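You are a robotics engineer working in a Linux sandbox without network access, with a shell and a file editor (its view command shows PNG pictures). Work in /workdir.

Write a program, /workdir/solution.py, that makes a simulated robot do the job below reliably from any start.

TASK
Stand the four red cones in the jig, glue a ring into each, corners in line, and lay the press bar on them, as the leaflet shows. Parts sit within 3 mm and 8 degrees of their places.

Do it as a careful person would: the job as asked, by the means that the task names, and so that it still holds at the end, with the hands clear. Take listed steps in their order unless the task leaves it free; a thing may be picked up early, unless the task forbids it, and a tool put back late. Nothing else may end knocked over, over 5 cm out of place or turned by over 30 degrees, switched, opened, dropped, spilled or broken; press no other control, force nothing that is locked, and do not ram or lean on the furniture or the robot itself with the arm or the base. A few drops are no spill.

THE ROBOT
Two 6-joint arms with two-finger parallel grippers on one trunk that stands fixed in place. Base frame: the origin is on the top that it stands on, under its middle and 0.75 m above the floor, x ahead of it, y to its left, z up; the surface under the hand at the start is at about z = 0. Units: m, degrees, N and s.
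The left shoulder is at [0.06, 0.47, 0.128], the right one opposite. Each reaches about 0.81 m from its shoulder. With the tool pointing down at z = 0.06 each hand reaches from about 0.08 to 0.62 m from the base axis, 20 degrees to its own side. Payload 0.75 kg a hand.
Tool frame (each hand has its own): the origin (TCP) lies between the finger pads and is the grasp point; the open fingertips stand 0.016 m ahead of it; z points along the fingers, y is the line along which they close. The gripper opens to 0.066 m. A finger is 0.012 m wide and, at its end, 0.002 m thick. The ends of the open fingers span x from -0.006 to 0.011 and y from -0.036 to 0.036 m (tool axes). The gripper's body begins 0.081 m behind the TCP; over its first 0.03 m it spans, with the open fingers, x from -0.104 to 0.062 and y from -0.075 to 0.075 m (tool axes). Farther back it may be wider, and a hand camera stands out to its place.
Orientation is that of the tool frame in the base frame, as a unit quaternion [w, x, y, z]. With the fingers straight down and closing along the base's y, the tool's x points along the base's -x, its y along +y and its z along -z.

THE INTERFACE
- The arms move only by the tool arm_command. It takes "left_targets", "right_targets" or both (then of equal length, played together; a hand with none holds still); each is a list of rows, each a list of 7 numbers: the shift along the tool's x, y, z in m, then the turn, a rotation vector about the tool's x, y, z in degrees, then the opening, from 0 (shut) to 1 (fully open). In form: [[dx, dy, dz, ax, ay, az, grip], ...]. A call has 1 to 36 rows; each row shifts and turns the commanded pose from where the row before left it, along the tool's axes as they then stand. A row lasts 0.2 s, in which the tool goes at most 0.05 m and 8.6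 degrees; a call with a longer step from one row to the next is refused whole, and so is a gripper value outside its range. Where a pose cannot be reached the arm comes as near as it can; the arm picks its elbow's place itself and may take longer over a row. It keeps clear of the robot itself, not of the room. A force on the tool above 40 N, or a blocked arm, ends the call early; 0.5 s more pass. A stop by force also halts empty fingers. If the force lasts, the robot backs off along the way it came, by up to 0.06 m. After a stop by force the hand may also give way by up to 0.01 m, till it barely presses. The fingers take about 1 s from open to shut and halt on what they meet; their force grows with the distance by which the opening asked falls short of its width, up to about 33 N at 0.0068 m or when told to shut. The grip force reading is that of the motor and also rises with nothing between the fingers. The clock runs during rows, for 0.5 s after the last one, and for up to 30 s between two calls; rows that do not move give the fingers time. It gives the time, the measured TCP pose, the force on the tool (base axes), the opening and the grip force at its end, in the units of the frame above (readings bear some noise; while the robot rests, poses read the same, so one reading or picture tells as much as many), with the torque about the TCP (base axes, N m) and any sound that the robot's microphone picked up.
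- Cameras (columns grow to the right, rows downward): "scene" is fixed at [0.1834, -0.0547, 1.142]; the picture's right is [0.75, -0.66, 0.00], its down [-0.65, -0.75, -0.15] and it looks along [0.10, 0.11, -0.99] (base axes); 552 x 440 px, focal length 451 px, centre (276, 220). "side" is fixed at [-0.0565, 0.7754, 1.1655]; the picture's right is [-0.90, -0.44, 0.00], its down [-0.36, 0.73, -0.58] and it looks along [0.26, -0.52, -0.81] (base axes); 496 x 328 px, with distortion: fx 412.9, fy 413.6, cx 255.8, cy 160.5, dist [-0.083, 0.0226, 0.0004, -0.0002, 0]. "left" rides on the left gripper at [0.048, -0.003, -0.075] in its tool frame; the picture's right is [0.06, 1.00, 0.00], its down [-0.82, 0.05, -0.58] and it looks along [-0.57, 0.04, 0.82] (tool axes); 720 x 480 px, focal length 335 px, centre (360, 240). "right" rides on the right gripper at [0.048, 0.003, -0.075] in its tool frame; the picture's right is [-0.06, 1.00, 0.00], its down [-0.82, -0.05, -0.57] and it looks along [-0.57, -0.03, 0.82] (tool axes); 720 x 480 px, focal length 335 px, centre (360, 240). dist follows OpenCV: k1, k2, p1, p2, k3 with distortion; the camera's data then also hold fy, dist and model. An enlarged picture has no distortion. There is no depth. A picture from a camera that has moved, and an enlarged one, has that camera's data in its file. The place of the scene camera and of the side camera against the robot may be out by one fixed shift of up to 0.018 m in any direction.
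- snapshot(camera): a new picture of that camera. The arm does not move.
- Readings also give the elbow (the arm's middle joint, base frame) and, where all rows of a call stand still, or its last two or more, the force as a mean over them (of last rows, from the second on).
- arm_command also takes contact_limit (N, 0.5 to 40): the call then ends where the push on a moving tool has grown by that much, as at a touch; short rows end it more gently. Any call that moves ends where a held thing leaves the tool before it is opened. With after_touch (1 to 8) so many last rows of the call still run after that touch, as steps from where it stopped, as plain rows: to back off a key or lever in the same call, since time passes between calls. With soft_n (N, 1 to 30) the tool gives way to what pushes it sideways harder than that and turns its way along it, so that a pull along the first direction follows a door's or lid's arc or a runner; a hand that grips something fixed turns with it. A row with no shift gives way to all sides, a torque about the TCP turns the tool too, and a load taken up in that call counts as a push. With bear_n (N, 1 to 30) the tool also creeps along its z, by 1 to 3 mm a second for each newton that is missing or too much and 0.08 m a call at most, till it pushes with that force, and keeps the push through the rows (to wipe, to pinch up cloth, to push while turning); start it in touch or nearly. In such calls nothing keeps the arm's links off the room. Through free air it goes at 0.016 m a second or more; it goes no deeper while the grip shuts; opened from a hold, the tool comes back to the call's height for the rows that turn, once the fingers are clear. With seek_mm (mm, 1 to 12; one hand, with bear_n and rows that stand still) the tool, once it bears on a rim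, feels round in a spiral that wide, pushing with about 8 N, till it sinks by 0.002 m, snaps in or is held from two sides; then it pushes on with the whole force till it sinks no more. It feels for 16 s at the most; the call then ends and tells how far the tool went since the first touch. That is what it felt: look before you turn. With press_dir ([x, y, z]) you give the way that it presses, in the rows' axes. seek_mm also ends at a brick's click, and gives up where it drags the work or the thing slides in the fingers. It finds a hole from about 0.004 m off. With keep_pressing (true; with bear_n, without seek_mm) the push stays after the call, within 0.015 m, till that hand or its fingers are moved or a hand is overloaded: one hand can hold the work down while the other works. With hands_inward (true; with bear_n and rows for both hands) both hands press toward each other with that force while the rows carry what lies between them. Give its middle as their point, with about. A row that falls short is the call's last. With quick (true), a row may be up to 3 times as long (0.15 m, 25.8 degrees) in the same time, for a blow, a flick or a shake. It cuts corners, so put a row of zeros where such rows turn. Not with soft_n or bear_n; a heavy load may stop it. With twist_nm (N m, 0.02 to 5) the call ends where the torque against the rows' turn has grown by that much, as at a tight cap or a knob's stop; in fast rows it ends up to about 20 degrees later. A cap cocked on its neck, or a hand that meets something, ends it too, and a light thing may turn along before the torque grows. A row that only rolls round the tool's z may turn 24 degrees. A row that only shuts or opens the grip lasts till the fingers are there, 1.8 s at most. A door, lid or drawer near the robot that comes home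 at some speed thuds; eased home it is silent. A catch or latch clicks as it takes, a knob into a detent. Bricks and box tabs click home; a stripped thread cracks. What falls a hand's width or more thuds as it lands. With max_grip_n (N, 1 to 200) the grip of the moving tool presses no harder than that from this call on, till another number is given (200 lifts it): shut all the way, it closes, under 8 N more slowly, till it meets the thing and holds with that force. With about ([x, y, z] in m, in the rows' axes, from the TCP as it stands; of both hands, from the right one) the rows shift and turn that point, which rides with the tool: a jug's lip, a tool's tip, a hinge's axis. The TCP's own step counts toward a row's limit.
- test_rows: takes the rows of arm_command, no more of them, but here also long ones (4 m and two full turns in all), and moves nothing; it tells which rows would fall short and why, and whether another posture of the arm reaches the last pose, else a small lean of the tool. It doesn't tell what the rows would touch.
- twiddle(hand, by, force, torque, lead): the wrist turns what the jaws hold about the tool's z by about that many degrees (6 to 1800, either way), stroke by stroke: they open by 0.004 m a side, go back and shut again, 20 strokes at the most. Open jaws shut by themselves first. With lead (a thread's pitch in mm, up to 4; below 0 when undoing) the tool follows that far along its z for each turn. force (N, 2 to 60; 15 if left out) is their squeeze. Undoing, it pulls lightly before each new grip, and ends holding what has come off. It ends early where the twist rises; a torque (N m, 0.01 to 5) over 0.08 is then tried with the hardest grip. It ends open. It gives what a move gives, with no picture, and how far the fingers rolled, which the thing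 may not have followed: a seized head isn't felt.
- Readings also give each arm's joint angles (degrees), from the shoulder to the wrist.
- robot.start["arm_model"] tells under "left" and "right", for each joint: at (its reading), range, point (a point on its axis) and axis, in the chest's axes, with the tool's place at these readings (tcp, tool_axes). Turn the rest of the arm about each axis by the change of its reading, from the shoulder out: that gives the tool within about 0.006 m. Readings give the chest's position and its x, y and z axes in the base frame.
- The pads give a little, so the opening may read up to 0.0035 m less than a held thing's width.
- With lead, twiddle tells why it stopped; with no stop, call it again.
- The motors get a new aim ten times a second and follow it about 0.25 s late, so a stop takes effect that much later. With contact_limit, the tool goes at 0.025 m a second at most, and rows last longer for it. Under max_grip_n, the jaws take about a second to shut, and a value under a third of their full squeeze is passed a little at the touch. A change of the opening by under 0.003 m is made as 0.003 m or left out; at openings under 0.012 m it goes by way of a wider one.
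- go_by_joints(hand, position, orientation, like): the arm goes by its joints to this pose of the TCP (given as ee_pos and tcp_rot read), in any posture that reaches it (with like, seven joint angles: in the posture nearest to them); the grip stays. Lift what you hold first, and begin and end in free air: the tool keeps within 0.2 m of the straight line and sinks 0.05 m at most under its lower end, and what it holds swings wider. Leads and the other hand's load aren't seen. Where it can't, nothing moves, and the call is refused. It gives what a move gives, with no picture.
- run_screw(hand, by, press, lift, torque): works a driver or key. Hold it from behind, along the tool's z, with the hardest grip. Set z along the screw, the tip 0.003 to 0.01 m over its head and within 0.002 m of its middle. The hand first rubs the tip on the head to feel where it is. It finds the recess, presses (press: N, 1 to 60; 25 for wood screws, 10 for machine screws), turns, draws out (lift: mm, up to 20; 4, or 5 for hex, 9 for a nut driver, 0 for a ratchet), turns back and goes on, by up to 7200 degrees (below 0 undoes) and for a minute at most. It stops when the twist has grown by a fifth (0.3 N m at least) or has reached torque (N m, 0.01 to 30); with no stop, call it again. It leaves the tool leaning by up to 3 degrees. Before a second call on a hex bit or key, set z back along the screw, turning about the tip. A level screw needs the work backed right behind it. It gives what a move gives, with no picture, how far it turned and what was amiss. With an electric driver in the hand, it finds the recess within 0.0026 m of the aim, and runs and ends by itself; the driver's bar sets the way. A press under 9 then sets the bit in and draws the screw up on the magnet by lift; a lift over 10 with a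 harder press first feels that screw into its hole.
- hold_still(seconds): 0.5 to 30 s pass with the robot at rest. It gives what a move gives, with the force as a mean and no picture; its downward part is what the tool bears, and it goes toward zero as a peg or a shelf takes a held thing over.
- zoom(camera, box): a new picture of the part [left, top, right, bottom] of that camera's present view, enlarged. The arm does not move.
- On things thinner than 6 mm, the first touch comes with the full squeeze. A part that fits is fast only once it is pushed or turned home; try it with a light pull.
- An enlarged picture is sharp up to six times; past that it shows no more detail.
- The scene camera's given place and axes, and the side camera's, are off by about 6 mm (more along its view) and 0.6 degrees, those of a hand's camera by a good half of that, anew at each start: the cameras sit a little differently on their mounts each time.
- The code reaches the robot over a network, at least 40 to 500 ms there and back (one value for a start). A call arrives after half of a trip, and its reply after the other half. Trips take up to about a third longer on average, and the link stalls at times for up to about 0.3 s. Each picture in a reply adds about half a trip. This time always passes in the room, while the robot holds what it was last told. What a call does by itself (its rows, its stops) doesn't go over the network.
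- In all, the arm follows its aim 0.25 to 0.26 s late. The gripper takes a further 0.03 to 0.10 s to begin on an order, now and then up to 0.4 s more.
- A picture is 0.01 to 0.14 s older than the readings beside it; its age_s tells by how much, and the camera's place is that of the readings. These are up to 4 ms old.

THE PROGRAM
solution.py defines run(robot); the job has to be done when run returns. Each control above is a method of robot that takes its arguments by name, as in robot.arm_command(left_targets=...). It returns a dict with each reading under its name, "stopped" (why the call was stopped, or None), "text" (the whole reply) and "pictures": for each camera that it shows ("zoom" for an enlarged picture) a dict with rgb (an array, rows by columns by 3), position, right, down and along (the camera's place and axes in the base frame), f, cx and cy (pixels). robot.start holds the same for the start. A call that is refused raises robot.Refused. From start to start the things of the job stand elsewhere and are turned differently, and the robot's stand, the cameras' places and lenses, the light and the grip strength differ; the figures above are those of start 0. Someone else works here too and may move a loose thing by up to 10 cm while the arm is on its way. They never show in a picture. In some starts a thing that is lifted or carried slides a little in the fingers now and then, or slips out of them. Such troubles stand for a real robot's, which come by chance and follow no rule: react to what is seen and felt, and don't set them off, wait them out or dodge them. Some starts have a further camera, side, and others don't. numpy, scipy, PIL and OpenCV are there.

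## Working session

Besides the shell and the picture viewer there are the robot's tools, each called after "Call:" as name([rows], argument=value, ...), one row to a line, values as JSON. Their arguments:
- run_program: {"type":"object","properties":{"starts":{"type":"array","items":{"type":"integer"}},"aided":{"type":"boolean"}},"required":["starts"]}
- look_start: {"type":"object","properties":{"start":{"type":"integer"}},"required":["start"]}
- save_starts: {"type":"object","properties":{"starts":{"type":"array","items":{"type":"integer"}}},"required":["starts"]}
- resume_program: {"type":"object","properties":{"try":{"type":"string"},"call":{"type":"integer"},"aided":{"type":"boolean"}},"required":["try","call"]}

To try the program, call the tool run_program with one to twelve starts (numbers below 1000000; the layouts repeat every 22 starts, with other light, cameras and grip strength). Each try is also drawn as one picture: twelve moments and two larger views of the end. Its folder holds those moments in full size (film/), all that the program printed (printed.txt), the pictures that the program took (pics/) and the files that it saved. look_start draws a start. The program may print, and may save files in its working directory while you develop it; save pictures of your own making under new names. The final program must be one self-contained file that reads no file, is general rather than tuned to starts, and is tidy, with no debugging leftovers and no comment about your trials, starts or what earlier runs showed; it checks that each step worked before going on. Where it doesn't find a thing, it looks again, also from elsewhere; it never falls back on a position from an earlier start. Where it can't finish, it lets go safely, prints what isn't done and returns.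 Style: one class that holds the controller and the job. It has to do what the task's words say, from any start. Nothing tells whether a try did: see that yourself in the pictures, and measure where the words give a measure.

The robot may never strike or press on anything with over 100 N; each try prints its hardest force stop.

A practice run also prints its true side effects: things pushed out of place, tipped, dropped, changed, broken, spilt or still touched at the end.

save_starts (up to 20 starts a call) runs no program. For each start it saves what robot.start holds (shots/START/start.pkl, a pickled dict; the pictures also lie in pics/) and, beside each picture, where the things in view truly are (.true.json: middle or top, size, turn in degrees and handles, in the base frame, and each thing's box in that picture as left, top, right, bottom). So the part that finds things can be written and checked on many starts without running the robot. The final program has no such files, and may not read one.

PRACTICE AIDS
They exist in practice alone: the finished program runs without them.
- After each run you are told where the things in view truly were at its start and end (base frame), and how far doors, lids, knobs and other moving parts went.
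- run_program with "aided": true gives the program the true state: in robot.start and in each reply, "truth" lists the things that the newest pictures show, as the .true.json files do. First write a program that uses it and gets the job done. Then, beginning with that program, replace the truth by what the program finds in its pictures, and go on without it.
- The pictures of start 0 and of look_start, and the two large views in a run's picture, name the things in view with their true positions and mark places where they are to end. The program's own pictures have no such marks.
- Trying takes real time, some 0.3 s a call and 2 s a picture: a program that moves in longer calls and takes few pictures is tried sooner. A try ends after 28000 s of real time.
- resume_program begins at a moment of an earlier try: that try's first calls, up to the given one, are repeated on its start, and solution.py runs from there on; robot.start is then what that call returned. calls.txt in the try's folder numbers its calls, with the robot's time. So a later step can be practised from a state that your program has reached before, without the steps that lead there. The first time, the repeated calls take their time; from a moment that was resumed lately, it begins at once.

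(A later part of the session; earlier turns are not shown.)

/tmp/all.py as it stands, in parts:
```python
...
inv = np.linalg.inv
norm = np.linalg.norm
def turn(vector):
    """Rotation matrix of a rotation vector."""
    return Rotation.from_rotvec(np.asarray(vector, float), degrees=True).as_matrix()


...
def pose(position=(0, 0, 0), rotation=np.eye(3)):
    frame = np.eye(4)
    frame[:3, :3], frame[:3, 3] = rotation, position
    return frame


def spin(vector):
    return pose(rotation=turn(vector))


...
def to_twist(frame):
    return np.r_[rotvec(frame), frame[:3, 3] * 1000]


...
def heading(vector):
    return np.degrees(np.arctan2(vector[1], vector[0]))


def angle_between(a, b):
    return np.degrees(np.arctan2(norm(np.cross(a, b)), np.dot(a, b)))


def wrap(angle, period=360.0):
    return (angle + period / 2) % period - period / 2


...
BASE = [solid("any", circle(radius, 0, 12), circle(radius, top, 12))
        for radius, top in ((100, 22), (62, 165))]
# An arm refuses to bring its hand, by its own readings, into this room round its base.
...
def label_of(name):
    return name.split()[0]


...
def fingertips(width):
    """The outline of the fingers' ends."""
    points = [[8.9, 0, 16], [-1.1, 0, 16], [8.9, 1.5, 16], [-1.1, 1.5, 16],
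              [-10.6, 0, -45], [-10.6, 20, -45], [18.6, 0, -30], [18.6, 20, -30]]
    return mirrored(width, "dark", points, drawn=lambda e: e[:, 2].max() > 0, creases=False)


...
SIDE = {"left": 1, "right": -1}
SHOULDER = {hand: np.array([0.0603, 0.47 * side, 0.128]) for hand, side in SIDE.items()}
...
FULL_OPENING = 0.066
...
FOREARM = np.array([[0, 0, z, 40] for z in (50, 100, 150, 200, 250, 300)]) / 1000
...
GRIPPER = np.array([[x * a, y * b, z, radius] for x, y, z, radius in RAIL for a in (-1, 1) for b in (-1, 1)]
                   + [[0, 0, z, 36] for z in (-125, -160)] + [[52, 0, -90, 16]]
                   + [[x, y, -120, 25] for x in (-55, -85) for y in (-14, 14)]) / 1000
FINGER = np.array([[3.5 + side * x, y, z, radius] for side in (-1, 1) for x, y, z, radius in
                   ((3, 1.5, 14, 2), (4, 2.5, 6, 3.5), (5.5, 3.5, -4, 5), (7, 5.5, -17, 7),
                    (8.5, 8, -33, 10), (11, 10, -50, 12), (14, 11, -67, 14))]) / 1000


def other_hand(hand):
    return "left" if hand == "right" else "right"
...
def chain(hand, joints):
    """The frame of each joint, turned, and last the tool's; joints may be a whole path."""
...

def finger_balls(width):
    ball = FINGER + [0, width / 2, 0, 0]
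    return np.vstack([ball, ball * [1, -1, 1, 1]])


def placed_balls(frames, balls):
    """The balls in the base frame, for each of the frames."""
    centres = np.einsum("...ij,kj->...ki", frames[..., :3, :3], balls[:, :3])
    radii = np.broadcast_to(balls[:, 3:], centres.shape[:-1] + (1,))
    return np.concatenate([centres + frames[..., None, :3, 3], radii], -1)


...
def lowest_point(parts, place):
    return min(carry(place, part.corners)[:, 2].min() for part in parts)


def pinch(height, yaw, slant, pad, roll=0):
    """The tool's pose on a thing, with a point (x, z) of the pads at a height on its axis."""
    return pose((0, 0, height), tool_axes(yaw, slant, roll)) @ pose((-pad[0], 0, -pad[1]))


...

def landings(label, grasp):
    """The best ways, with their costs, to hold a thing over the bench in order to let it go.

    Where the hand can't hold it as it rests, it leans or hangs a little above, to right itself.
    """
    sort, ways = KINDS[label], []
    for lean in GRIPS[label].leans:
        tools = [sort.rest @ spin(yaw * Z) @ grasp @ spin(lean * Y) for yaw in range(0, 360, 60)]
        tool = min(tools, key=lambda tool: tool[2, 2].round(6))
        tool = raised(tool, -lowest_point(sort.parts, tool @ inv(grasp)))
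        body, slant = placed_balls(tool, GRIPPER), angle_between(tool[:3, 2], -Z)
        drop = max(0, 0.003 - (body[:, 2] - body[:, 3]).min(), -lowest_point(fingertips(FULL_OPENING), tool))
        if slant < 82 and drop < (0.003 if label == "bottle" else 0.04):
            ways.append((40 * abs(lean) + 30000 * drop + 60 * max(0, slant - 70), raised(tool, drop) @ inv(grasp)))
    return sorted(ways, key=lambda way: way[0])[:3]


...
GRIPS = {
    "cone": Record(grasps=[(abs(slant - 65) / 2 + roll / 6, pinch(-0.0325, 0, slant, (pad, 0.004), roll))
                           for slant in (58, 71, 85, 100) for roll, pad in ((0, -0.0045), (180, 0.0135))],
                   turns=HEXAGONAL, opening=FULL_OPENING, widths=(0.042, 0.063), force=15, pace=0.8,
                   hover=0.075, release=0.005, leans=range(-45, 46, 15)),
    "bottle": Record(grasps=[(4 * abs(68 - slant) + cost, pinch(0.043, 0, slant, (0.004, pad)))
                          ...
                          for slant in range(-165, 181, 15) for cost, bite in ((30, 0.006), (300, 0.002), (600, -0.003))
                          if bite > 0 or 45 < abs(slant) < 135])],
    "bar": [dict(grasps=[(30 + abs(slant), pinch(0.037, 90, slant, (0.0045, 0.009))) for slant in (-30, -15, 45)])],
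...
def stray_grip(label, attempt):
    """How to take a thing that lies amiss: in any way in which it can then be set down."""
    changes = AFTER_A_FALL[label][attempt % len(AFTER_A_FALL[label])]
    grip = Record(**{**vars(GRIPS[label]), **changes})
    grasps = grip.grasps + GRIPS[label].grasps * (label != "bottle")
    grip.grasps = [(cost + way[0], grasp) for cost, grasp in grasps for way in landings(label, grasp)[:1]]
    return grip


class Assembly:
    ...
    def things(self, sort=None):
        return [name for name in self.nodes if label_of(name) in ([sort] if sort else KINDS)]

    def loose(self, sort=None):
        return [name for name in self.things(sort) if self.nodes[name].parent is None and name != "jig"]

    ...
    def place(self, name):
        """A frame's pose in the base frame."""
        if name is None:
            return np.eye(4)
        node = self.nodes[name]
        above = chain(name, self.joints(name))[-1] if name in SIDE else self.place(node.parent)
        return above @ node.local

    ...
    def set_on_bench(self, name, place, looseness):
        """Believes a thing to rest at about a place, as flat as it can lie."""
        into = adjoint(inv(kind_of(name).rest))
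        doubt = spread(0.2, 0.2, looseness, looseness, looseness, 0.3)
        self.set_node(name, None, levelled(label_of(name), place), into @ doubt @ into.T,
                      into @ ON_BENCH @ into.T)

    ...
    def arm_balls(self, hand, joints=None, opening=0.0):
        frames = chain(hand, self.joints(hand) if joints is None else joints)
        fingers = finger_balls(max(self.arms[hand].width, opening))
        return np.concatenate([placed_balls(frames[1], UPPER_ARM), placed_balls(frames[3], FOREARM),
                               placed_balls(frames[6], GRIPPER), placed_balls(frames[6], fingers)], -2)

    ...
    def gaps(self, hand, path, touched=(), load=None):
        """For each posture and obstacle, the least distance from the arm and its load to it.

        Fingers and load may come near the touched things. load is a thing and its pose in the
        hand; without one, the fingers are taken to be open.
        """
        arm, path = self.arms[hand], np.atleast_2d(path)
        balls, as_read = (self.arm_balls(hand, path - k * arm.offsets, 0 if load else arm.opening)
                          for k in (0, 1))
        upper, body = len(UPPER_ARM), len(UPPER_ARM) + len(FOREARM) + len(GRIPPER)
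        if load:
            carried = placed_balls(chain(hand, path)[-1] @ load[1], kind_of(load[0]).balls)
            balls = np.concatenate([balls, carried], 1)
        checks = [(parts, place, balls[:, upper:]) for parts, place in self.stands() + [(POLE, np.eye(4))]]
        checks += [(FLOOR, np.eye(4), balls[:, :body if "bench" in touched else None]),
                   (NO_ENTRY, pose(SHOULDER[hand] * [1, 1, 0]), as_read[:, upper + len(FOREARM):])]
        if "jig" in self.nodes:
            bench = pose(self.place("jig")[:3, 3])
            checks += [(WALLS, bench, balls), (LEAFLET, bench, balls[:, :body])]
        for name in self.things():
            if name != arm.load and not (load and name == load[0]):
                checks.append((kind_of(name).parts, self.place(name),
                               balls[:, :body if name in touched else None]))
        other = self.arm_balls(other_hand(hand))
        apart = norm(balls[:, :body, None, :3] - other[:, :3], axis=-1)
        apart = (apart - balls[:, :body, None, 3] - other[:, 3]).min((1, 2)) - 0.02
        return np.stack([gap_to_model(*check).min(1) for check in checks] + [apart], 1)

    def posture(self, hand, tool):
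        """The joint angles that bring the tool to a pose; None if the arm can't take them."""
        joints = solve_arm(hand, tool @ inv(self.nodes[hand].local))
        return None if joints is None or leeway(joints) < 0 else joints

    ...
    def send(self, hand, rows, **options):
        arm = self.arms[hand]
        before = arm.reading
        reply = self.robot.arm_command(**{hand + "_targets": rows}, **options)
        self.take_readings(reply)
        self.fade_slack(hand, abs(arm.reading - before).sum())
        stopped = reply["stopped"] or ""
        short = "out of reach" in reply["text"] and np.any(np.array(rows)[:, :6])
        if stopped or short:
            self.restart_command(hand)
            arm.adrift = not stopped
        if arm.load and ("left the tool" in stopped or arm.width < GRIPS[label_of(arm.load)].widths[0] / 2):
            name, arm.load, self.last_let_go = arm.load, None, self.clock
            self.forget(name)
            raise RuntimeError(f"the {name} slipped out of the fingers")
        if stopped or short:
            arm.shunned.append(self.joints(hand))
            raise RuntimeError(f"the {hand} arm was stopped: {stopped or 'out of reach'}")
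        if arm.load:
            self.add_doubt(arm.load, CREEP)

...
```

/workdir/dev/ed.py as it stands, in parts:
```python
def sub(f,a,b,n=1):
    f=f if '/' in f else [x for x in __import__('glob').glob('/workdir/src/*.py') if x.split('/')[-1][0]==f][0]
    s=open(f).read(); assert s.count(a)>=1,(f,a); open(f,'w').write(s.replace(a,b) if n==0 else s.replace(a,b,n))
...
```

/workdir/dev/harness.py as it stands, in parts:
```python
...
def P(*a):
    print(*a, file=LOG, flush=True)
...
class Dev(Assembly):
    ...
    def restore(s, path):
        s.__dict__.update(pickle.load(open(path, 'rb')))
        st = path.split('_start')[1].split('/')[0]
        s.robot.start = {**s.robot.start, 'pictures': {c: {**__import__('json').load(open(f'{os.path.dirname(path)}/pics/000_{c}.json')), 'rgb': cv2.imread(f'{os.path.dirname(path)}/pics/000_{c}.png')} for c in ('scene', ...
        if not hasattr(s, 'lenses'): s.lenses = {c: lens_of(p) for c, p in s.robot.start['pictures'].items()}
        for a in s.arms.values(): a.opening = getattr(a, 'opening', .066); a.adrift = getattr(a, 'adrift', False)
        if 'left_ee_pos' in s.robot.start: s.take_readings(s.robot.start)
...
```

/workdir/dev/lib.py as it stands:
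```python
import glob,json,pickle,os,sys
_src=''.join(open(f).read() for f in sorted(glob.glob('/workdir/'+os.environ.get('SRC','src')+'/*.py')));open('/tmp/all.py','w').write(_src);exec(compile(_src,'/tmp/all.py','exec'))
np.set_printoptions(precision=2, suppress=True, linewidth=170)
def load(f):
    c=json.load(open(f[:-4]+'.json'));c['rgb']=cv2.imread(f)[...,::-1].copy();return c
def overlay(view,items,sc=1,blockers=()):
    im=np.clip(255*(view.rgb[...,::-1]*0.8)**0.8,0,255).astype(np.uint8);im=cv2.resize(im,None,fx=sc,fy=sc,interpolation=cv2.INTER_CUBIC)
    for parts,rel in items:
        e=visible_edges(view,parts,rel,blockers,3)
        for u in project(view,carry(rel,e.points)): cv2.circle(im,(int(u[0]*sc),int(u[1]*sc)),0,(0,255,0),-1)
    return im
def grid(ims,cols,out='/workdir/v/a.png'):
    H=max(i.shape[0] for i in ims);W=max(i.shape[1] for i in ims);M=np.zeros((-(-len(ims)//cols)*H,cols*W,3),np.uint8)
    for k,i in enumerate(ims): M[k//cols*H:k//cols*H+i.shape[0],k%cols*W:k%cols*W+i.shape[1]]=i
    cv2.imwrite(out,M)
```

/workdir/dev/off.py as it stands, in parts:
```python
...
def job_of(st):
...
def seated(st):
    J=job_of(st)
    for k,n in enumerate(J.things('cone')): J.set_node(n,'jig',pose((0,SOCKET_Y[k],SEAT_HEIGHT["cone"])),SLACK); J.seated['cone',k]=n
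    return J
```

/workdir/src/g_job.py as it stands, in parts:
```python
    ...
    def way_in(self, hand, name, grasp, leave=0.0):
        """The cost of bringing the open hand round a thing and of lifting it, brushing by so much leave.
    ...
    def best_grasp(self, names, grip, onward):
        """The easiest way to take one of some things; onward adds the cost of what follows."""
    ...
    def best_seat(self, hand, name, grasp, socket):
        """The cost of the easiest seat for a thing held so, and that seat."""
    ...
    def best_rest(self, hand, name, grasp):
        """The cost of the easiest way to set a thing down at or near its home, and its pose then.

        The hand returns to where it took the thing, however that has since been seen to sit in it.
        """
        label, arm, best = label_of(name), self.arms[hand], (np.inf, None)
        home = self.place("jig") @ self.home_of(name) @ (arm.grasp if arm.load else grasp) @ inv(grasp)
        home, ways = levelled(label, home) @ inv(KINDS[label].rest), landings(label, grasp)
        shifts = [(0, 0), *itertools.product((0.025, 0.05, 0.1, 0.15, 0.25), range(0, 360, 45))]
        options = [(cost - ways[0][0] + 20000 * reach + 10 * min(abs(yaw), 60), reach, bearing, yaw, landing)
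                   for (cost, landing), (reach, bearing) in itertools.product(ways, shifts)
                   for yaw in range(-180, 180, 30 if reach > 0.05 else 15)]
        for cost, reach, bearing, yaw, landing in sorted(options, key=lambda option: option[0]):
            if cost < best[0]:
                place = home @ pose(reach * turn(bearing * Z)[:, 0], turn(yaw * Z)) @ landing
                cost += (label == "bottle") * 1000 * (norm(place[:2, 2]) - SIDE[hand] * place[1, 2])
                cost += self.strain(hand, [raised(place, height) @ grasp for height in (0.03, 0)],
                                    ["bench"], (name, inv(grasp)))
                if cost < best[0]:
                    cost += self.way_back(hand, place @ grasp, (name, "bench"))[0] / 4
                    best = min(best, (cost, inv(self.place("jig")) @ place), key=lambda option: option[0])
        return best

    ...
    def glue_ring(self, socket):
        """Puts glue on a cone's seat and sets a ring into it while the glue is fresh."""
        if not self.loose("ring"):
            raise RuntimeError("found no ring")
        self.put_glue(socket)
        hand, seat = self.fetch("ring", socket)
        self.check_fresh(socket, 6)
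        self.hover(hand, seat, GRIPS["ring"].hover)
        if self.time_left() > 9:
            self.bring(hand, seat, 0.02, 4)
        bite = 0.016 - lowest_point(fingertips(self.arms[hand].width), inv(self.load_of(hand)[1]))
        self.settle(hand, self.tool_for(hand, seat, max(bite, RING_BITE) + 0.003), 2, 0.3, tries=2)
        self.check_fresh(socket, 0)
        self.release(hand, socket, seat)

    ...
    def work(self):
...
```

```bash
cd /workdir && cp -r src src_v7 && ls runs/046_start43 | head -80 | tr '\n' ' ' && ./lg 046_start43 170 | grep -E "TROUBLE|FOUND|FORGET|STEP|grasp" | head -40; cat /tmp/p5.py; cat dev/harness.py | head -150
```

```text
calls.txt cp_030_prepare.pkl cp_042_pick.pkl cp_050_stand_cone.pkl cp_066_pick.pkl cp_075_stand_cone.pkl cp_088_pick.pkl cp_097_stand_cone.pkl cp_109_pick.pkl cp_117_stand_cone.pkl cp_130_pick.pkl cp_153_pick.pkl cp_163_glue_ring.pkl cp_178_pick.pkl cp_204_pick.pkl cp_212_glue_ring.pkl cp_226_pick.pkl cp_250_pick.pkl cp_258_glue_ring.pkl cp_270_pick.pkl cp_291_recover.pkl cp_294_recover.pkl cp_296_recover.pkl cp_298_recover.pkl cp_300_recover.pkl cp_313_pick.pkl cp_329_recover.pkl cp_332_recover.pkl cp_342_pick.pkl cp_359_recover.pkl cp_362_recover.pkl cp_373_pick.pkl cp_389_recover.pkl cp_392_recover.pkl cp_404_pick.pkl cp_421_recover.pkl cp_424_recover.pkl cp_434_pick.pkl cp_449_recover.pkl cp_452_recover.pkl cp_462_pick.pkl cp_477_recover.pkl cp_480_recover.pkl cp_490_pick.pkl cp_505_recover.pkl cp_508_recover.pkl cp_519_pick.pkl cp_534_recover.pkl cp_537_recover.pkl cp_548_pick.pkl cp_565_recover.pkl cp_568_recover.pkl cp_578_pick.pkl cp_594_recover.pkl cp_596_recover.pkl cp_607_pick.pkl cp_624_recover.pkl cp_627_recover.pkl cp_637_pick.pkl cp_653_recover.pkl cp_656_recover.pkl cp_657_recover.pkl film film.png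 log.txt o022_left.jpg o024_left.jpg o027_right.jpg o029_right.jpg o031_scene.jpg o032_scene.jpg o033_scene.jpg o035_left.jpg o037_left.jpg o039_left.jpg o042_left.jpg o044_left.jpg o046_left.jpg o050_left.jpg o051_scene.jpg [33 31s] grasp left cone 1 [456. 346.32 33.6] head -177 slant 13 on thing 58 at -34 tips 12 cpu 0.9
[54 60s] grasp left cone 2 [458.16 227.17 33.59] head -6 slant 0 on thing 71 at -35 tips 11 cpu 0.8
[78 90s] grasp left cone 4 [328.5 339.19 33.55] head -4 slant 0 on thing 71 at -35 tips 11 cpu 0.8
[100 122s] grasp left cone 3 [326.84 232.8 33.49] head -176 slant 13 on thing 58 at -42 tips 12 cpu 0.3
[120 151s] grasp right bottle [493.98 -342.81 0.06] head 88 slant 68 on thing 68 at 48 tips 34 cpu 19.3
[144 225s] grasp right ring 3 [308.31 -405.82 0.03] head 82 slant 15 on thing 15 at 27 tips 9 cpu 1.5
[169 249s] grasp right bottle [496.11 -340.15 0.01] head 87 slant 68 on thing 68 at 48 tips 34 cpu 11.0
[195 308s] grasp right ring 1 [179.28 1.7 0.04] head 172 slant 0 on thing 0 at 25 tips 9 cpu 2.1
[217 332s] grasp right bottle [493.48 -335.99 0.01] head 88 slant 68 on thing 68 at 48 tips 34 cpu 12.3
[241 392s] grasp right ring 4 [202.83 -242.91 0.02] head 35 slant 15 on thing 15 at 24 tips 9 cpu 1.2
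[260 421s] grasp right bottle [495.25 -336.18 0.01] head 85 slant 68 on thing 68 at 48 tips 34 cpu 26.9
[284 495s] grasp right ring 2 [207.57 -406.74 -0.04] head 180 slant 15 on thing 15 at 24 tips 9 cpu 0.6
[289 505s] !! TROUBLE neither hand has a way to take the ring 2
[293 510s] !! TROUBLE neither hand has a way to take the ring 2
[295 518s] !! TROUBLE neither hand has a way to take the ring 2
[297 524s] !! TROUBLE neither hand has a way to take the ring 2
[299 530s] !! TROUBLE neither hand has a way to take the ring 2
[301 536s] grasp right bottle [495.57 -340.87 0.01] head 90 slant 68 on thing 68 at 48 tips 34 cpu 24.7
[327 608s] !! TROUBLE neither hand has a way to take the ring 2
[331 614s] !! TROUBLE neither hand has a way to take the ring 2
[333 622s] grasp right bottle [495.46 -336.91 0.] head 86 slant 68 on thing 68 at 48 tips 34 cpu 24.0
[357 693s] !! TROUBLE neither hand has a way to take the ring 2
[361 699s] !! TROUBLE neither hand has a way to take the ring 2
[363 704s] grasp right bottle [494.7 -336.87 0.] head 86 slant 68 on thing 68 at 48 tips 34 cpu 23.7
[387 771s] !! TROUBLE neither hand has a way to take the ring 2
[391 778s] !! TROUBLE neither hand has a way to take the ring 2
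[393 782s] grasp right bottle [495.29 -337.9 0.] head 87 slant 68 on thing 68 at 48 tips 34 cpu 22.9
[419 850s] !! TROUBLE neither hand has a way to take the ring 2
[423 857s] !! TROUBLE neither hand has a way to take the ring 2
[425 862s] grasp right bottle [495.67 -337.44 0.] head 87 slant 68 on thing 68 at 48 tips 34 cpu 22.0
[447 927s] !! TROUBLE neither hand has a way to take the ring 2
[451 934s] !! TROUBLE neither hand has a way to take the ring 2
[453 939s] grasp right bottle [493.84 -339.06 0.] head 87 slant 68 on thing 68 at 48 tips 34 cpu 23.4
[475 1004s] !! TROUBLE neither hand has a way to take the ring 2
[479 1011s] !! TROUBLE neither hand has a way to take the ring 2
[481 1016s] grasp right bottle [494.22 -337.27 0.] head 87 slant 68 on thing 68 at 48 tips 34 cpu 23.5
[503 1081s] !! TROUBLE neither hand has a way to take the ring 2
[507 1088s] !! TROUBLE neither hand has a way to take the ring 2
[509 1093s] grasp right bottle [492.11 -337.65 0.] head 88 slant 68 on thing 68 at 48 tips 34 cpu 23.3
[532 1159s] !! TROUBLE neither hand has a way to take the ring 2
import pickle,re,glob
exec(''.join(open(f).read() for f in sorted(glob.glob('/workdir/src/*.py'))))
from scipy.optimize import least_squares
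np.set_printoptions(precision=1,suppress=True,linewidth=200)
o=pickle.load(open('runs/048_start0/probe.pkl','rb'))
T=np.array([pose(-SHOULDER['right']*[1,1,0])@x[6] for x in o]);W=np.array([x[0]*.066 for x in o]);M=np.array([x[:6] for x in o]); print(len(T),np.percentile([x[7] for x in o],[0,50,100]))
Q=[0,5,25,50,75,95,100]
def sph(x,y,zz,f):
    out=[]
    for s in (-1,1):
        loc=np.c_[np.full(len(W),x),s*(y+f*W*500),np.full(len(W),zz)]
        out.append(np.einsum('nij,nj->ni',T[:,:3,:3],loc)+T[:,:3,3]*1e3)
    return np.stack(out,1)
def dist(c,kind,p):
    r=norm(c[...,:2],axis=-1)
    if kind=='sphere': return np.hypot(r,c[...,2]-p[0])
    if kind=='box': return norm(np.maximum(abs(c-[0,0,p[0]])-[p[1],p[2],p[3]],0),axis=-1)
    if kind=='cyl': return np.hypot(np.maximum(r-p[1],0),np.maximum(abs(c[...,2]-p[0])-p[2],0))
for kind,p0 in (('sphere',[43]),('box',[30,40,40,30]),('cyl',[30,50,30])):
    def f(p): return (dist(sph(*p[:3],1),kind,p[4:])-p[3]).min(1)
    s=least_squares(f,[0,2,-42,144 if kind=='sphere' else 95]+p0,loss='cauchy'); e=f(s.x); print(kind,s.x,np.percentile(e,Q))
    if kind=='sphere':
        for a in range(-30,115,15): k=(M[:,1]>=a)&(M[:,1]<a+15); print(' bearing',a,np.percentile(e[k],Q))
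        for z in (.008,.012,.03,.06,.09): k=M[:,5]==z; print(' z',z,np.percentile(e[k],Q))
        for a in range(0,75,15): k=(M[:,3]>=a)&(M[:,3]<a+15); print(' slant',a,np.percentile(e[k],Q))
# ================= development harness (not part of the final program)
import time, pickle, traceback, copy, os
np.set_printoptions(precision=2, suppress=True, linewidth=200)
LOG = open('log.txt', 'w')
def P(*a):
    print(*a, file=LOG, flush=True)
def overlay(view, items, blockers=()):
    im = np.clip(255 * (view.rgb[..., ::-1] * 0.8) ** 0.8, 0, 255).astype(np.uint8).copy()
    for parts, rel, bl, col in items:
        e = visible_edges(view, parts, rel, bl, 3)
        for u in project(view, carry(rel, e.points)): cv2.circle(im, (int(u[0]), int(u[1])), 0, col, -1)
    return im
class Counting:
    def __init__(s, robot):
        s.robot = robot; s.start = robot.start; s.Refused = robot.Refused; s.n = 0; s.t = robot.start.get('time_s', 0); s.truth = robot.start.get('truth'); s.last = robot.start
    def __getattr__(s, k):
        f = getattr(s.robot, k)
        def g(**kw):
            r = f(**kw); s.n += 1; s.t = r.get('time_s', s.t); s.last = r
            if r.get('truth'): s.truth = r['truth']
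            if r.get('stopped'): P('   STOP', r['stopped'], '|', r['text'][:600].replace('\n', ' / '))
            elif k == 'arm_command':
                extra = [l for l in r['text'].split('\n') if not any(w in l.split(':')[0] for w in ('left_', 'right_', 'chest', 'time_s'))]
                if extra and extra != getattr(Counting, 'seen', None): Counting.seen = extra; P('   TEXT', extra)
            return r
        return g
CEN = {'cone': (0, 0, -.0495), 'ring': (0, 0, .008), 'bottle': (0, 0, .054), 'bar': (0, 0, .024)}
class Dev(Assembly):
    def __init__(s, robot):
        s.robot = robot
        if 'scene' in robot.start.get('pictures', {}) and robot.start.get('time_s', 1) < .5: super().__init__(robot)
    def tag(s): return f'[{s.robot.n} {s.robot.t:.0f}s]'
    def absorb(s, camera, name, fit, wanted=True):
        before = s.seen_from(camera, name); odd = s.weigh(camera, name, fit)[2]
        ok = super().absorb(camera, name, fit, wanted)
        msg = ''
        k = name.split()[0]
        if s.robot.truth and k in CEN:
            c = carry(s.place(name), CEN[k]); T = [t for t in s.robot.truth if k in t['name']]
            if T:
                b = min(T, key=lambda t: norm(c - t['centre'])); msg = f"truth err {(c - b['centre']) * 1e3} yaw {b['yaw']} tilt {b['tilt']}"
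        P(s.tag(), ' fit', camera[:5], name, f'sh {fit.share:.2f} n {fit.count} odd {odd:.0f} d', to_twist(inv(before) @ s.seen_from(camera, name)).round(1), 'local', to_twist(s.nodes[name].local).round(1) if s.nodes[name].parent else '', msg, '' if ok else 'REFUSED')
        return ok
    def observe(s, view, name, wanted=False):
        r = super().observe(view, name, wanted)
        if r is False: P(s.tag(), ' MISS', view.camera, name)
        view.drawn = getattr(view, 'drawn', []) + [(kind_of(name).parts, s.seen_from(view.camera, name), s.blockers(view, name), (0, 255, 0) if r else (0, 0, 255))]
        cv2.imwrite(f'o{view.n:03d}_{view.source}.jpg', overlay(view, view.drawn))
        return r
    def view_of(s, camera, picture):
        v = super().view_of(camera, picture); v.n = s.robot.n
        if camera in SIDE: P(s.tag(), ' creep', to_twist(inv(s.arms[camera].tool) @ camera_pose(picture) @ inv(CAMERA_MOUNT[camera])))
        return v
    def match_resting(s, camera, label, spot):
        f = super().match_resting(camera, label, spot); P(s.tag(), ' spot', camera, label, spot[:2] * 1e3, f'{f.share:.2f} {f.count} m {f.merit:.2f}'); return f
    def match_tumbled(s, view, label, spot):
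        t = time.process_time(); fs = super().match_tumbled(view, label, spot)
        P(s.tag(), ' TUMBLE', label, spot[:2] * 1e3, [f'{f.share:.2f}/{f.count}/{f.merit:.2f}/t{angle_between((view.frame @ f.relative)[:3, 2], Z):.0f}' for f in fs[:4]], f'cpu {time.process_time() - t:.1f}'); return fs
    def discover_tumbled(s, view, overview, label, spot):
        name = s.missing(label)[0]; super().discover_tumbled(view, overview, label, spot)
        if name in s.nodes: F = s.place(name); P(s.tag(), ' FOUND', name, carry(F, CEN[label]) * 1e3, 'on jig', carry(s.seen_from('jig', name), CEN[label]) * 1e3, f'tilt {angle_between(F[:3, 2], Z):.0f} head {heading(F[:, 2]):.0f} rest', is_at_rest(label, F))
    def look_down(s, spot):
        P(s.tag(), ' LOOK', spot * 1e3); return super().look_down(spot)
    def play(s, hand, path, speed, pressing=False):
        a = s.arms[hand]; lean = a.lean.copy(); q0 = s.joints(hand)
        super().play(hand, path, speed, pressing)
        e = s.joints(hand) - path[-1]; T = chain(hand, path[-1])[-1]
        P(s.tag(), hand[0], 'q', s.joints(hand).round(0), 'dq', (path[-1] - q0).round(1), 'e', e.round(2), 'flip', ((a.lean - lean) / 2).astype(int), 'mm', ((chain(hand, s.joints(hand))[-1] - T)[:3, 3] * 1e3).round(1), f'w {a.width * 1e3:.1f}')
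    def set_grip(s, hand, opening, **kw):
        n = s.robot.n; super().set_grip(hand, opening, **kw)
        if n != s.robot.n: P(s.tag(), 'grip', hand, opening, kw, s.arms[hand].width, s.robot.last[hand + '_finger_force'])
    def route(s, hand, start, goal):
        t = time.process_time(); p = super().route(hand, start, goal)
        P(s.tag(), ' route', len(p), f'gap {s.gaps(hand, p, load=s.load_of(hand)).min() * 1e3:.0f} cpu {time.process_time() - t:.1f}'); return p
    def best_bead(s, hand, socket, grasp):
        t = time.process_time(); c, d = super().best_bead(hand, socket, grasp); B = d[0] if d else np.eye(4); P(s.tag(), f' bead {hand[0]} s{socket} c{c:.0f} az{heading(B[:,2]):.0f} t{angle_between(B[:3,2],-Z):.0f} h{heading((B@grasp)[:,2]):.0f} cpu {time.process_time() - t:.1f}'); return c, d
    def best_rest(s, hand, name, grasp):
        t = time.process_time(); c, p = super().best_rest(hand, name, grasp); P(s.tag(), f' rest {hand} {name} c{c:.0f}', None if p is None else to_twist(inv(s.homes[name]) @ p).round(), f'cpu {time.process_time() - t:.1f}'); return c, p
    def check_fresh(s, socket, needed):
        P(s.tag(), f' AGE s{socket} {s.clock - s.fresh_until[socket] + OPEN_TIME:.1f} needed {needed}'); super().check_fresh(socket, needed)
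    def check_seat(s, name):
        F = s.seen_from('jig', name); k = label_of(name); r = super().check_seat(name)
        if k in SEAT_HEIGHT and F[2, 3] > .08: P(s.tag(), ' SEAT', name, min((to_twist(inv(seat) @ F) for j in range(4) for seat in seats_of(k, j)), key=norm).round(1), r)
        return r
    def forget(s, name):
        P(s.tag(), ' FORGET', name); super().forget(name)
    def attempt(s, action):
        def g():
            try: action()
            except (RuntimeError, s.robot.Refused) as e: P(s.tag(), '!! TROUBLE', e); raise
        return super().attempt(g)
    def best_grasp(s, names, grip, onward):
        t = time.process_time(); h, n, g = super().best_grasp(names, grip, onward); T = s.place(n) @ g
        P(s.tag(), ' grasp', h, n, s.place(n)[:3, 3] * 1e3, f'head {heading(-T[:,0] if T[2,2] < -.99 else T[:,2]):.0f} slant {angle_between(T[:3,2],-Z):.0f} on thing {angle_between(g[:3,2],-Z):.0f} at {g[2,3]*1e3:.0f} tips {lowest_point(fingertips(.066), T)*1e3:.0f} cpu {time.process_time() - t:.1f}'); return h, n, g
    def glue_on(s, k):
        d = super().glue_on(k); P(s.tag(), f' GLUE {k} area {d:.0f} pic {s.robot.n}'); return d
    def hole_misses(s):
        m = super().hole_misses(); t = (m * 1e3).round(1).tolist()
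        if t != getattr(Dev, 'hm', None): Dev.hm = t; P(s.tag(), ' HOLES', t)
        return m
    def glide(s, hand, *tools, **kw):
        super().glide(hand, *tools, **kw); L = s.arms[hand].load
        if L and 'jig' in s.nodes:
            F = s.seen_from('jig', L) @ (NOZZLE if L == 'bottle' else np.eye(4)); k = 0 if L == 'bar' else SOCKET_Y[np.argmin(abs(SOCKET_Y - F[1, 3]))]
            P(s.tag(), ' AT', L, (F[:3, 3] - [0, k, SEAT_HEIGHT.get(label_of(L), .1165)]) * 1e3, 'rot', rotvec(F), f'miss {s.miss(hand, tools[-1]):.1f} F', s.robot.last.get(hand + '_wrist_force'))
    def checkpoint(s, label):
        pickle.dump({k: v for k, v in s.__dict__.items() if k != 'robot'}, open(f'cp_{label}.pkl', 'wb')); P(s.tag(), 'CHECKPOINT', label, 'call', s.robot.n)
        P('   offsets', {h: a.offsets for h, a in s.arms.items()})
    def restore(s, path):
        s.__dict__.update(pickle.load(open(path, 'rb')))
        st = path.split('_start')[1].split('/')[0]
        s.robot.start = {**s.robot.start, 'pictures': {c: {**__import__('json').load(open(f'{os.path.dirname(path)}/pics/000_{c}.json')), 'rgb': cv2.imread(f'{os.path.dirname(path)}/pics/000_{c}.png')} for c in ('scene', 'left', 'right')}} if not hasattr(s, 'lenses') else s.robot.start
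        if not hasattr(s, 'lenses'): s.lenses = {c: lens_of(p) for c, p in s.robot.start['pictures'].items()}
        for a in s.arms.values(): a.opening = getattr(a, 'opening', .066); a.adrift = getattr(a, 'adrift', False)
        if 'left_ee_pos' in s.robot.start: s.take_readings(s.robot.start)
for _n in [n for n in ('prepare', 'pick', 'stand_cone', 'lay_bead', 'glue_ring', 'lay_bar', 'recover', 'set_down', 'put_back', 'search') if hasattr(Assembly, n)]:
    def _wrap(_n=_n):
        def f(s, *a, **k):
            P(s.tag(), '==', _n, [x for x in a if isinstance(x, (str, int))])
            r = getattr(Assembly, _n)(s, *a, **k)
            if _n not in ('set_down', 'lay_bead'): s.checkpoint(f'{s.robot.n:03d}_{_n}')
            return r
        setattr(Dev, _n, f)
    _wrap()
def run(robot):
    job = Dev(Counting(robot))
    try: main(job)
    except Exception: P(traceback.format_exc()); print(traceback.format_exc()[-400:])
    P(job.tag(), 'END cpu', time.process_time())
def main(job): job.work()
```

```bash
cd /workdir && ls runs/046_start43 | grep jpg | awk -F'[o_]' '$2>=283 && $2<=295' | tr '\n' ' '; echo; ls runs/046_start43/pics | awk -F_ '$1>=283 && $1<=295' | grep png | tr '\n' ' '; echo;  ls runs/046_start49/pics | awk -F_ '$1>=300 && $1<=320' | grep png | tr '\n' ' '; ./lg 046_start49 170 | grep -E "TROUBLE|FOUND|FORGET|STEP|grasp" | sed -n 10,22p; cat dev/x16.py; cat dev/off.py
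```

```text
o286_right.jpg o288_right.jpg o292_scene.jpg o293_scene.jpg o295_scene.jpg 
285_right.png 287_right.png 291_right.png 292_scene.png 293_zoom.png 
302_right.png 303_zoom.png 307_right.png 310_right.png 312_right.png 315_right.png 317_right.png 319_right.png [226 364s] grasp right ring 4 [138.57 -334.71 0.] head -82 slant 28 on thing 28 at 23 tips 8 cpu 1.0
[244 392s] FORGET ring 2
[246 392s] grasp right bottle [405.27 -266.01 0.] head 89 slant 68 on thing 68 at 48 tips 34 cpu 17.8
[268 460s] grasp right ring 2 [353.03 -545.92 -0.] head 40 slant 0 on thing 0 at 25 tips 9 cpu 1.7
[287 488s] grasp right bottle [403.44 -265.62 0.] head 89 slant 68 on thing 68 at 48 tips 34 cpu 27.5
[310 563s] !! TROUBLE neither hand has a way to take the ring 3
[314 570s] !! TROUBLE neither hand has a way to take the ring 3
[317 577s] !! TROUBLE neither hand has a way to take the ring 3
[320 582s] !! TROUBLE neither hand has a way to take the ring 3
[322 588s] !! TROUBLE neither hand has a way to take the ring 3
[324 594s] grasp right bottle [404.15 -263.77 0.] head 89 slant 68 on thing 68 at 48 tips 34 cpu 25.2
[347 665s] !! TROUBLE neither hand has a way to take the ring 3
[350 672s] !! TROUBLE neither hand has a way to take the ring 3
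import re
def main(job):
    job.take_readings(job.robot.hold_still(seconds=.5)); job.park('right')
    R = job.robot.robot; out = []
    rng = np.random.default_rng(2); n = 0
    for grip in (0.25, 1.):
      job.set_grip('right', grip * FULL_OPENING); n = 0
      while n < 300:
        bearing = rng.uniform(-30, 115); slant = rng.uniform(0, 75); rel = 180 + rng.uniform(-1, 1) * (180 if slant < 25 else 70); roll = rng.uniform(-180, 180); z = rng.choice((.008, .012, .03, .06, .09))
        A = tool_axes(bearing + rel, slant, roll)
        at = lambda r: pose(SHOULDER['right'] * [1, 1, 0] + turn(bearing * Z) @ [r, 0, z], A) @ pose((-.004, 0, -.016))
        q = solve_arm('right', at(.22)); q2 = solve_arm('right', at(.11))
        if q is None or q2 is None or leeway(q) < 0 or leeway(q2) < 0: continue
        lo, hi = .06, .20; ok = True
        for k in range(2):
            rs = np.linspace(hi, lo, 20)
            tools = list(chain('right', np.linspace(job.arms['right'].command, q, 15)[1:])[-1]) + [at(r) for r in rs]
            last = job.arms['right'].commanded_tool; rows = []
            for t in tools:
                d = inv(last) @ t; rows.append([*map(float, d[:3, 3]), *map(float, rotvec(d)), grip]); last = t
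            m = re.search(r'\(row (\d+): ([^;]*); short by ([\d.]+) m and ([\d.]+)', R.test_rows(right_targets=rows)['text'])
            if not m or int(m[1]) < 16 or 'body' not in m[2]: ok = False; break
            r = rs[int(m[1]) - 15]; hi, lo = r + .014, r - .003
        if ok: n += 1; out.append((grip, bearing, rel, slant, roll, z, at(r), float(m[3])))
    pickle.dump(out, open('probe.pkl', 'wb'))
exec(open('/workdir/dev/lib.py').read())
import time
def truth_of(st):
    T={}
    for f in glob.glob(f'shots/{st}/pics/*true.json'):
        for t in json.load(open(f))['things']: T[(t['name'],*t['centre'])]=t
    return list(T.values())
def job_of(st):
    S=pickle.load(open(f'shots/{st}/start.pkl','rb'));J=Assembly(Record(start=S));n={}
    T=truth_of(st);c=np.array([t['centre'] for t in T if 'cone' in t['name']])
    J.set_on_bench('jig',pose((c[:,0].min()+.013,c[:,1].min()-.308,0)),1)
    for t in T:
        k=[k for k in KINDS if k in t['name']]
        if not k: continue
        k=k[0];name=J.missing(k)[0]
        if k=='cone':
            R=turn((t['yaw']-90)*Z)@turn(71.3*Y);F=pose(t['centre']+R[:,2]*.0495,R)
        else: F=pose([*t['centre'][:2],0],turn((t['yaw']-(0 if k=='bottle' else 90))*Z))
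        J.set_on_bench(name,F,1); J.homes[name]=J.seen_from("jig",name)
    for h in SIDE: J.arms[h].reading=PARKED.copy()
    return J
def seated(st):
    J=job_of(st)
    for k,n in enumerate(J.things('cone')): J.set_node(n,'jig',pose((0,SOCKET_Y[k],SEAT_HEIGHT["cone"])),SLACK); J.seated['cone',k]=n
    return J
```

View /workdir/runs/046_start43/o288_right.jpg

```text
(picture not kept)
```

View /workdir/runs/046_start43/o293_scene.jpg

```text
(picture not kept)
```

```bash
cd /workdir && cat dev/ed.py && cat > /tmp/e1.py <<'EOF'
exec(open('/workdir/dev/ed.py').read())
sub('c','''for radius, top in ((100, 22), (62, 165))]''','''for radius, top in ((100, 8), (62, 165))]''')
sub('e','''def finger_balls(width):
    ball = FINGER + [0, width / 2, 0, 0]
''','''def finger_balls(width, finger=FINGER):
    ball = finger + [0, width / 2, 0, 0]
''')
sub('e','''(8.5, 8, -33, 10), (11, 10, -50, 12), (14, 11, -67, 14))]) / 1000
''','''(8.5, 8, -33, 10), (11, 10, -50, 12), (14, 11, -67, 14))]) / 1000
# All that an arm knows of a finger when it keeps clear of its own base.
KNUCKLE = np.array([[0, 0, -42, 22]]) / 1000
''')
sub('f','''        balls, as_read = (self.arm_balls(hand, path - k * arm.offsets, 0 if load else arm.opening)
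                          for k in (0, 1))
''','''        opening = max(arm.width, 0 if load else arm.opening)
        balls = self.arm_balls(hand, path, opening)
        as_read = placed_balls(chain(hand, path - arm.offsets)[-1],
                               np.vstack([GRIPPER, finger_balls(opening, KNUCKLE)]))
''')
sub('f','''as_read[:, upper + len(FOREARM):])]''','''as_read)]''')
sub('f','''def landings(label, grasp):''','''def wall_pinch(slant, roll):
    """Over a ring's sloping wall, with one finger inside it and one beneath."""
    return pose((-0.0225, 0, 0)) @ pinch(0.0103, 0, slant, (0.004, 0.016), roll)


def landings(label, grasp, opening):''')
sub('f','''-lowest_point(fingertips(FULL_OPENING), tool))''','''-lowest_point(fingertips(opening), tool))''')
sub('f','''                          if bite > 0 or 45 < abs(slant) < 135])],''','''                          if bite > 0 or 45 < abs(slant) < 135]),
             dict(grasps=[(5 * abs(slant - 46), wall_pinch(slant, roll))
                          for slant in (38, 46, 53) for roll in (-90, 90)],
                  turns=[(yaw % 60, yaw) for yaw in range(0, 360, 30)], opening=0.016, widths=(-0.002, 0.009))],''')
sub('f','''    grasps = grip.grasps + GRIPS[label].grasps * (label != "bottle")
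    grip.grasps = [(cost + way[0], grasp) for cost, grasp in grasps for way in landings(label, grasp)[:1]]''',
'''    grasps = grip.grasps + GRIPS[label].grasps * ("opening" not in changes)
    grip.grasps = [(cost + way[0], grasp) for cost, grasp in grasps
                   for way in landings(label, grasp, grip.opening)[:1]]''')
sub('f','''arm.width < GRIPS[label_of(arm.load)].widths[0] / 2''','''arm.width < arm.least_width / 2''')
sub('g','''landings(label, grasp)''','''landings(label, grasp, arm.opening)''')
sub('g','''            raise RuntimeError("found no ring")
''','''            raise RuntimeError("found no ring")
        self.best_grasp(self.loose("ring"), GRIPS["ring"], lambda *way: self.best_seat(*way, socket)[0])
''')
EOF
python3 /tmp/e1.py; grep -n "landings\|finger_balls" src/*.py dev/*.py | grep -v "^dev/x" ; cat dev/lib.py; cat mk.sh
```

```text
def sub(f,a,b,n=1):
    f=f if '/' in f else [x for x in __import__('glob').glob('/workdir/src/*.py') if x.split('/')[-1][0]==f][0]
    s=open(f).read(); assert s.count(a)>=1,(f,a); open(f,'w').write(s.replace(a,b) if n==0 else s.replace(a,b,n))
def cut(f,a,b,new):
    """replace from the start of a up to (not including) b"""
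    f=f if '/' in f else [x for x in __import__('glob').glob('/workdir/src/*.py') if x.split('/')[-1][0]==f][0]
    s=open(f).read(); i=s.index(a); j=s.index(b,i+len(a)) if b else len(s); open(f,'w').write(s[:i]+new+s[j:])
src/e_arm.py:98:def finger_balls(width, finger=FINGER):
src/f_core.py:69:def landings(label, grasp, opening):
src/f_core.py:138:                   for way in landings(label, grasp, grip.opening)[:1]]
src/f_core.py:472:        fingers = finger_balls(max(self.arms[hand].width, opening))
src/f_core.py:489:                               np.vstack([GRIPPER, finger_balls(opening, KNUCKLE)]))
src/g_job.py:324:        home, ways = levelled(label, home) @ inv(KINDS[label].rest), landings(label, grasp, arm.opening)
dev/gap2.py:23:                gap = min(gap_to_model(p, pl, placed_balls(T, np.vstack([GRIPPER, finger_balls(opening)]))).min() for p, pl in [(JIG, jig), (BAR, J.place('bar'))] + [(CONE, J.place(n)) for n in J.things('cone')])
import glob,json,pickle,os,sys
_src=''.join(open(f).read() for f in sorted(glob.glob('/workdir/'+os.environ.get('SRC','src')+'/*.py')));open('/tmp/all.py','w').write(_src);exec(compile(_src,'/tmp/all.py','exec'))
np.set_printoptions(precision=2, suppress=True, linewidth=170)
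def load(f):
    c=json.load(open(f[:-4]+'.json'));c['rgb']=cv2.imread(f)[...,::-1].copy();return c
def overlay(view,items,sc=1,blockers=()):
    im=np.clip(255*(view.rgb[...,::-1]*0.8)**0.8,0,255).astype(np.uint8);im=cv2.resize(im,None,fx=sc,fy=sc,interpolation=cv2.INTER_CUBIC)
    for parts,rel in items:
        e=visible_edges(view,parts,rel,blockers,3)
        for u in project(view,carry(rel,e.points)): cv2.circle(im,(int(u[0]*sc),int(u[1]*sc)),0,(0,255,0),-1)
    return im
def grid(ims,cols,out='/workdir/v/a.png'):
    H=max(i.shape[0] for i in ims);W=max(i.shape[1] for i in ims);M=np.zeros((-(-len(ims)//cols)*H,cols*W,3),np.uint8)
    for k,i in enumerate(ims): M[k//cols*H:k//cols*H+i.shape[0],k%cols*W:k%cols*W+i.shape[1]]=i
    cv2.imwrite(out,M)
#!/bin/bash
# mk.sh final | mk.sh [experiment.py]
cd /workdir
if [ "$1" = final ]; then cat src/*.py > solution.py; else cat src/*.py dev/harness.py $1 > solution.py; fi
python3 -c "import ast;ast.parse(open('solution.py').read())"
```

```bash
cd /workdir && cat > dev/nearbase.py <<'EOF'
exec(open('/workdir/dev/off.py').read())
J=seated(3)
for n in J.things('ring')[1:]: del J.nodes[n]
n=J.things('ring')[0]
g0,g1,g2=GRIPS['ring'],stray_grip('ring',0),stray_grip('ring',1)
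print(len(g1.grasps),len(g2.grasps),[round(c) for c,_ in g2.grasps])
J.homes[n]=inv(J.place('jig'))@pose((.3,-.4,0))
for r in (.08,.087,.1,.115,.13,.15):
    row=[]
    for b,yaw in ((-20,0),(15,15),(15,45),(45,15),(45,0),(80,20),(110,5)):
        J.set_on_bench(n,pose(SHOULDER['right']*[1,1,0]+r*turn(b*Z)[:,0],turn(yaw*Z)),1)
        s=''
        for k,g in enumerate((g0,g1,g2)):
            for h in SIDE: J.arms[h].opening=J.arms[h].width=g.opening
            try:
                h,_,G=J.best_grasp([n],g,(lambda *w:J.best_seat(*w,1)[0]) if k==0 else (lambda *w:J.best_rest(*w)[0]))
                s+=f'{angle_between(G[:3,2],-Z):3.0f}/{J.way_in(h,n,G):3.0f} '
            except RuntimeError: s+='   -    '
        row.append(s)
    print(r,'|'.join(row),flush=True)
EOF
ls shots | tr '\n' ' '; OMP_NUM_THREADS=1 timeout 550 python3 dev/nearbase.py
```

```text
0 1 10 11 12 13 14 15 16 17 18 19 2 20 21 22 23 24 25 26 27 28 29 3 30 31 32 33 34 35 36 37 38 39 4 5 6 7 8 9 60 6 [40, 40, 0, 0, 35, 35]
0.08    -       -       -    |   -       -     53/269 |   -       -     53/269 |   -       -       -    |   -       -     53/452 |   -       -     53/260 |   -       -     53/276 
0.087    -       -     46/207 |   -       -     46/192 |   -       -     46/192 |   -       -     53/276 |   -       -     46/204 |   -       -     46/184 |   -       -     46/211 
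0.1    -       -     46/ 47 |   -       -     46/ 34 |   -     45/265  46/ 64 |   -       -     46/ 88 |   -       -     46/166 |   -       -     38/118 |   -       -     38/103 
0.115    -     30/227  46/  0 |   -     45/244  46/  0 | 28/131  45/ 59  46/  0 | 28/276  28/276  46/ 28 |   -       -     46/ 20 |   -     45/229  38/  6 |   -     45/168  38/  3 
0.13  28/ 87  28/ 87  46/  0 | 28/182  45/ 97  46/  0 | 28/ 10  28/ 10  46/  0 | 15/ 71  15/ 71  46/  3 | 28/ 94  28/ 94  46/  0 | 28/165  28/197  38/  3 | 28/ 49  15/151  38/  0 
0.15  15/  6  15/  6  46/  0 | 28/  7  28/  7  46/  2 | 15/  0  15/  0  46/  0 | 15/ 13  15/ 13  46/  0 | 15/  8  15/  8  46/ 16 | 28/  4  15/ 50  38/  0 | 15/  6  28/ 54  38/  0 
```

```bash
cd /workdir && ls runs/046_start49/cp_* | sed -n 17,24p; cat > dev/x17.py <<'EOF'
def main(job):
    job.restore('/workdir/runs/046_start43/cp_291_recover.pkl')
    job.work()
EOF
./mk.sh dev/x17.py
```

```text
runs/046_start49/cp_255_pick.pkl
runs/046_start49/cp_277_pick.pkl
runs/046_start49/cp_285_glue_ring.pkl
runs/046_start49/cp_296_pick.pkl
runs/046_start49/cp_312_recover.pkl
runs/046_start49/cp_315_recover.pkl
runs/046_start49/cp_318_recover.pkl
runs/046_start49/cp_321_recover.pkl
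```

Call:
resume_program(try="046_start43", call=291)

```text
start 43: the program ran to its end; ended at 732 s after 131 calls; force stops 0; side effects: none; picture: runs/049_start43/film.png
truly, at the start (base frame, m): red cone middle [0.27, 0.234, 0.018], turned 95.0 degrees; cream ring middle [0.193, -0.238, 0.008], turned -85.0 degrees; red cone middle [0.27, 0.346, 0.018], turned 86.0 degrees; cream ring middle [0.298, -0.4, 0.008], turned -38.0 degrees; red cone middle [0.4, 0.236, 0.018], turned 84.0 degrees; cream ring middle [0.169, 0.006, 0.008], turned -128.0 degrees; red cone middle [0.4, 0.344, 0.018], turned 93.0 degrees; cream ring middle [0.198, -0.402, 0.008], turned 180.0 degrees; press bar middle [0.403, -0.068, 0.024], turned -91.0 degrees; gel glue bottle middle [0.483, -0.335, 0.054], turned -94.0 degrees; brown roof middle [0.323, 0.706, 0.05], turned -60.0 degrees
truly, at the end (base frame, m): red cone middle [0.283, 0.07, 0.067], turned 90.0 degrees; cream ring middle [0.283, -0.129, 0.109], turned 152.0 degrees; red cone middle [0.283, -0.03, 0.067], turned -30.0 degrees; cream ring middle [0.283, 0.07, 0.109], turned -30.0 degrees; red cone middle [0.283, -0.13, 0.067], turned -30.0 degrees; cream ring middle [0.283, -0.03, 0.109], turned 150.0 degrees; red cone middle [0.283, -0.23, 0.067], turned 30.0 degrees; cream ring middle [0.144, -0.447, 0.008], turned 179.0 degrees; press bar middle [0.403, -0.068, 0.024], turned -91.0 degrees; brown roof middle [0.323, 0.706, 0.05], turned -60.0 degrees; gel glue bottle middle [0.485, -0.336, 0.054], turned -98.0 degrees; grey battlement middle [0.228, 0.725, 0.029], turned -90.0 degrees
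Trouble: neither hand has a way to take the ring 2
Trouble: neither hand has a way to take the ring 2
Trouble: neither hand has a way to take the ring 2
Trouble: neither hand has a way to take the ring 2
Trouble: neither hand has a way to take the ring 2
Trouble: neither hand has a way to take the ring 2
Trouble: neither hand has a way to take the ring 2
Trouble: neither hand has a way to take the ring 2
Trouble: neither hand has a way to take the ring 2
Trouble: neither hand has a way to take the ring 2
Trouble: neither hand has a way to take the ring 2
Trouble: neither hand has a way to take the ring 2
Trouble: neither hand has a way to take the ring 2
Trouble: neither hand has a way to take the ring 2
Trouble: neither hand has a way to take the ring 2
Trouble: neither hand has a way to take the ring 2
Trouble: neither hand has a way to take the ring 2
Trouble: neither hand has a way to take the ring 2
Trouble: neither hand has a way to take the ring 2
Trouble: neither hand has a way to take the ring 2
Trouble: neither hand has a way to take the ring 2
Trouble: neither hand has a way to take the ring 2
Trouble: neither hand has a way to take the ring 2
Trouble: neither hand has a way to take the ring 2
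Trouble: neither hand has a way to take the ring 2
Trouble: neither hand has a way to take the ring 2
Trouble: neither hand has a way to take the ring 2
Trouble: neither hand has a way to take the ring 2
Trouble: neither hand has a way to take the ring 2
Trouble: neither hand has a way to take the ring 2
Trouble: neither hand has a way to take the ring 2
Trouble: neither hand has a way to take the ring 2
Trouble: neither hand has a way to take the ring 2
Trouble: neither hand has a way to take the ring 2
Trouble: neither hand has a way to take the ring 2
Trouble: neither hand has a way to take the ring 2
Not done: glue a ring into cone 1
Not done: lay the press bar on the rings
Not done: put the ring 2 back
```

```bash
cd /workdir && ls runs/049_start43/cp* | head -5; cat > /tmp/t.py <<'EOF'
exec(open('/workdir/dev/off.py').read())
J=job_of(3); J.__dict__.update(pickle.load(open(sorted(glob.glob('runs/049_start43/cp*'))[3],'rb')))
n='ring 2'; P=J.place(n); print(P[:3,3]*1e3, heading(P[:,0]), norm(P[:2,3]-SHOULDER['right'][:2]), J.arms['right'].offsets, to_twist(J.nodes['right'].local), J.place('jig')[:3,3])
g=stray_grip('ring',1); h='right'
for a in J.arms.values(): a.opening=a.width=g.opening
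for c,s in g.grasps:
  for _,yaw in g.turns:
    G=spin(yaw*Z)@s; T=P@G; q=J.posture(h,T)
    if q is not None and abs(wrap(heading(T[:,2])-195))<50:
        print(f'{angle_between(G[:3,2],-Z):.0f} head {heading(T[:,2]):.0f}', q.round(), (J.gaps(h,q,(n,'bench'))[0,:7]*1e3).round(), f'tips {lowest_point(fingertips(g.opening),T)*1e3:.1f}', J.way_in(h,n,G))
EOF
OMP_NUM_THREADS=1 python3 /tmp/t.py
```

```text
runs/049_start43/cp_004_recover.pkl
runs/049_start43/cp_020_search.pkl
runs/049_start43/cp_022_recover.pkl
runs/049_start43/cp_026_recover.pkl
runs/049_start43/cp_030_recover.pkl
[ 152.33 -450.76   30.78] 149.33922986304674 0.09401910574472828 [ 0.42 -0.13  0.22 -2.3  -2.73  0.39] [ 0.02 -0.11  0.12 -0.29 -0.52 -0.42] [ 0.29 -0.08 -0.  ]
53 head 149 [-16.  67. 118.  13. 122. -91.] [ 60.  60.   6.  60. -83.  13.  60.] tips -38.2 inf
53 head 149 [-18.  67. 119.  12. 121.  89.] [ 60.  60.   5.  60. -82.  10.  60.] tips -38.1 inf
```

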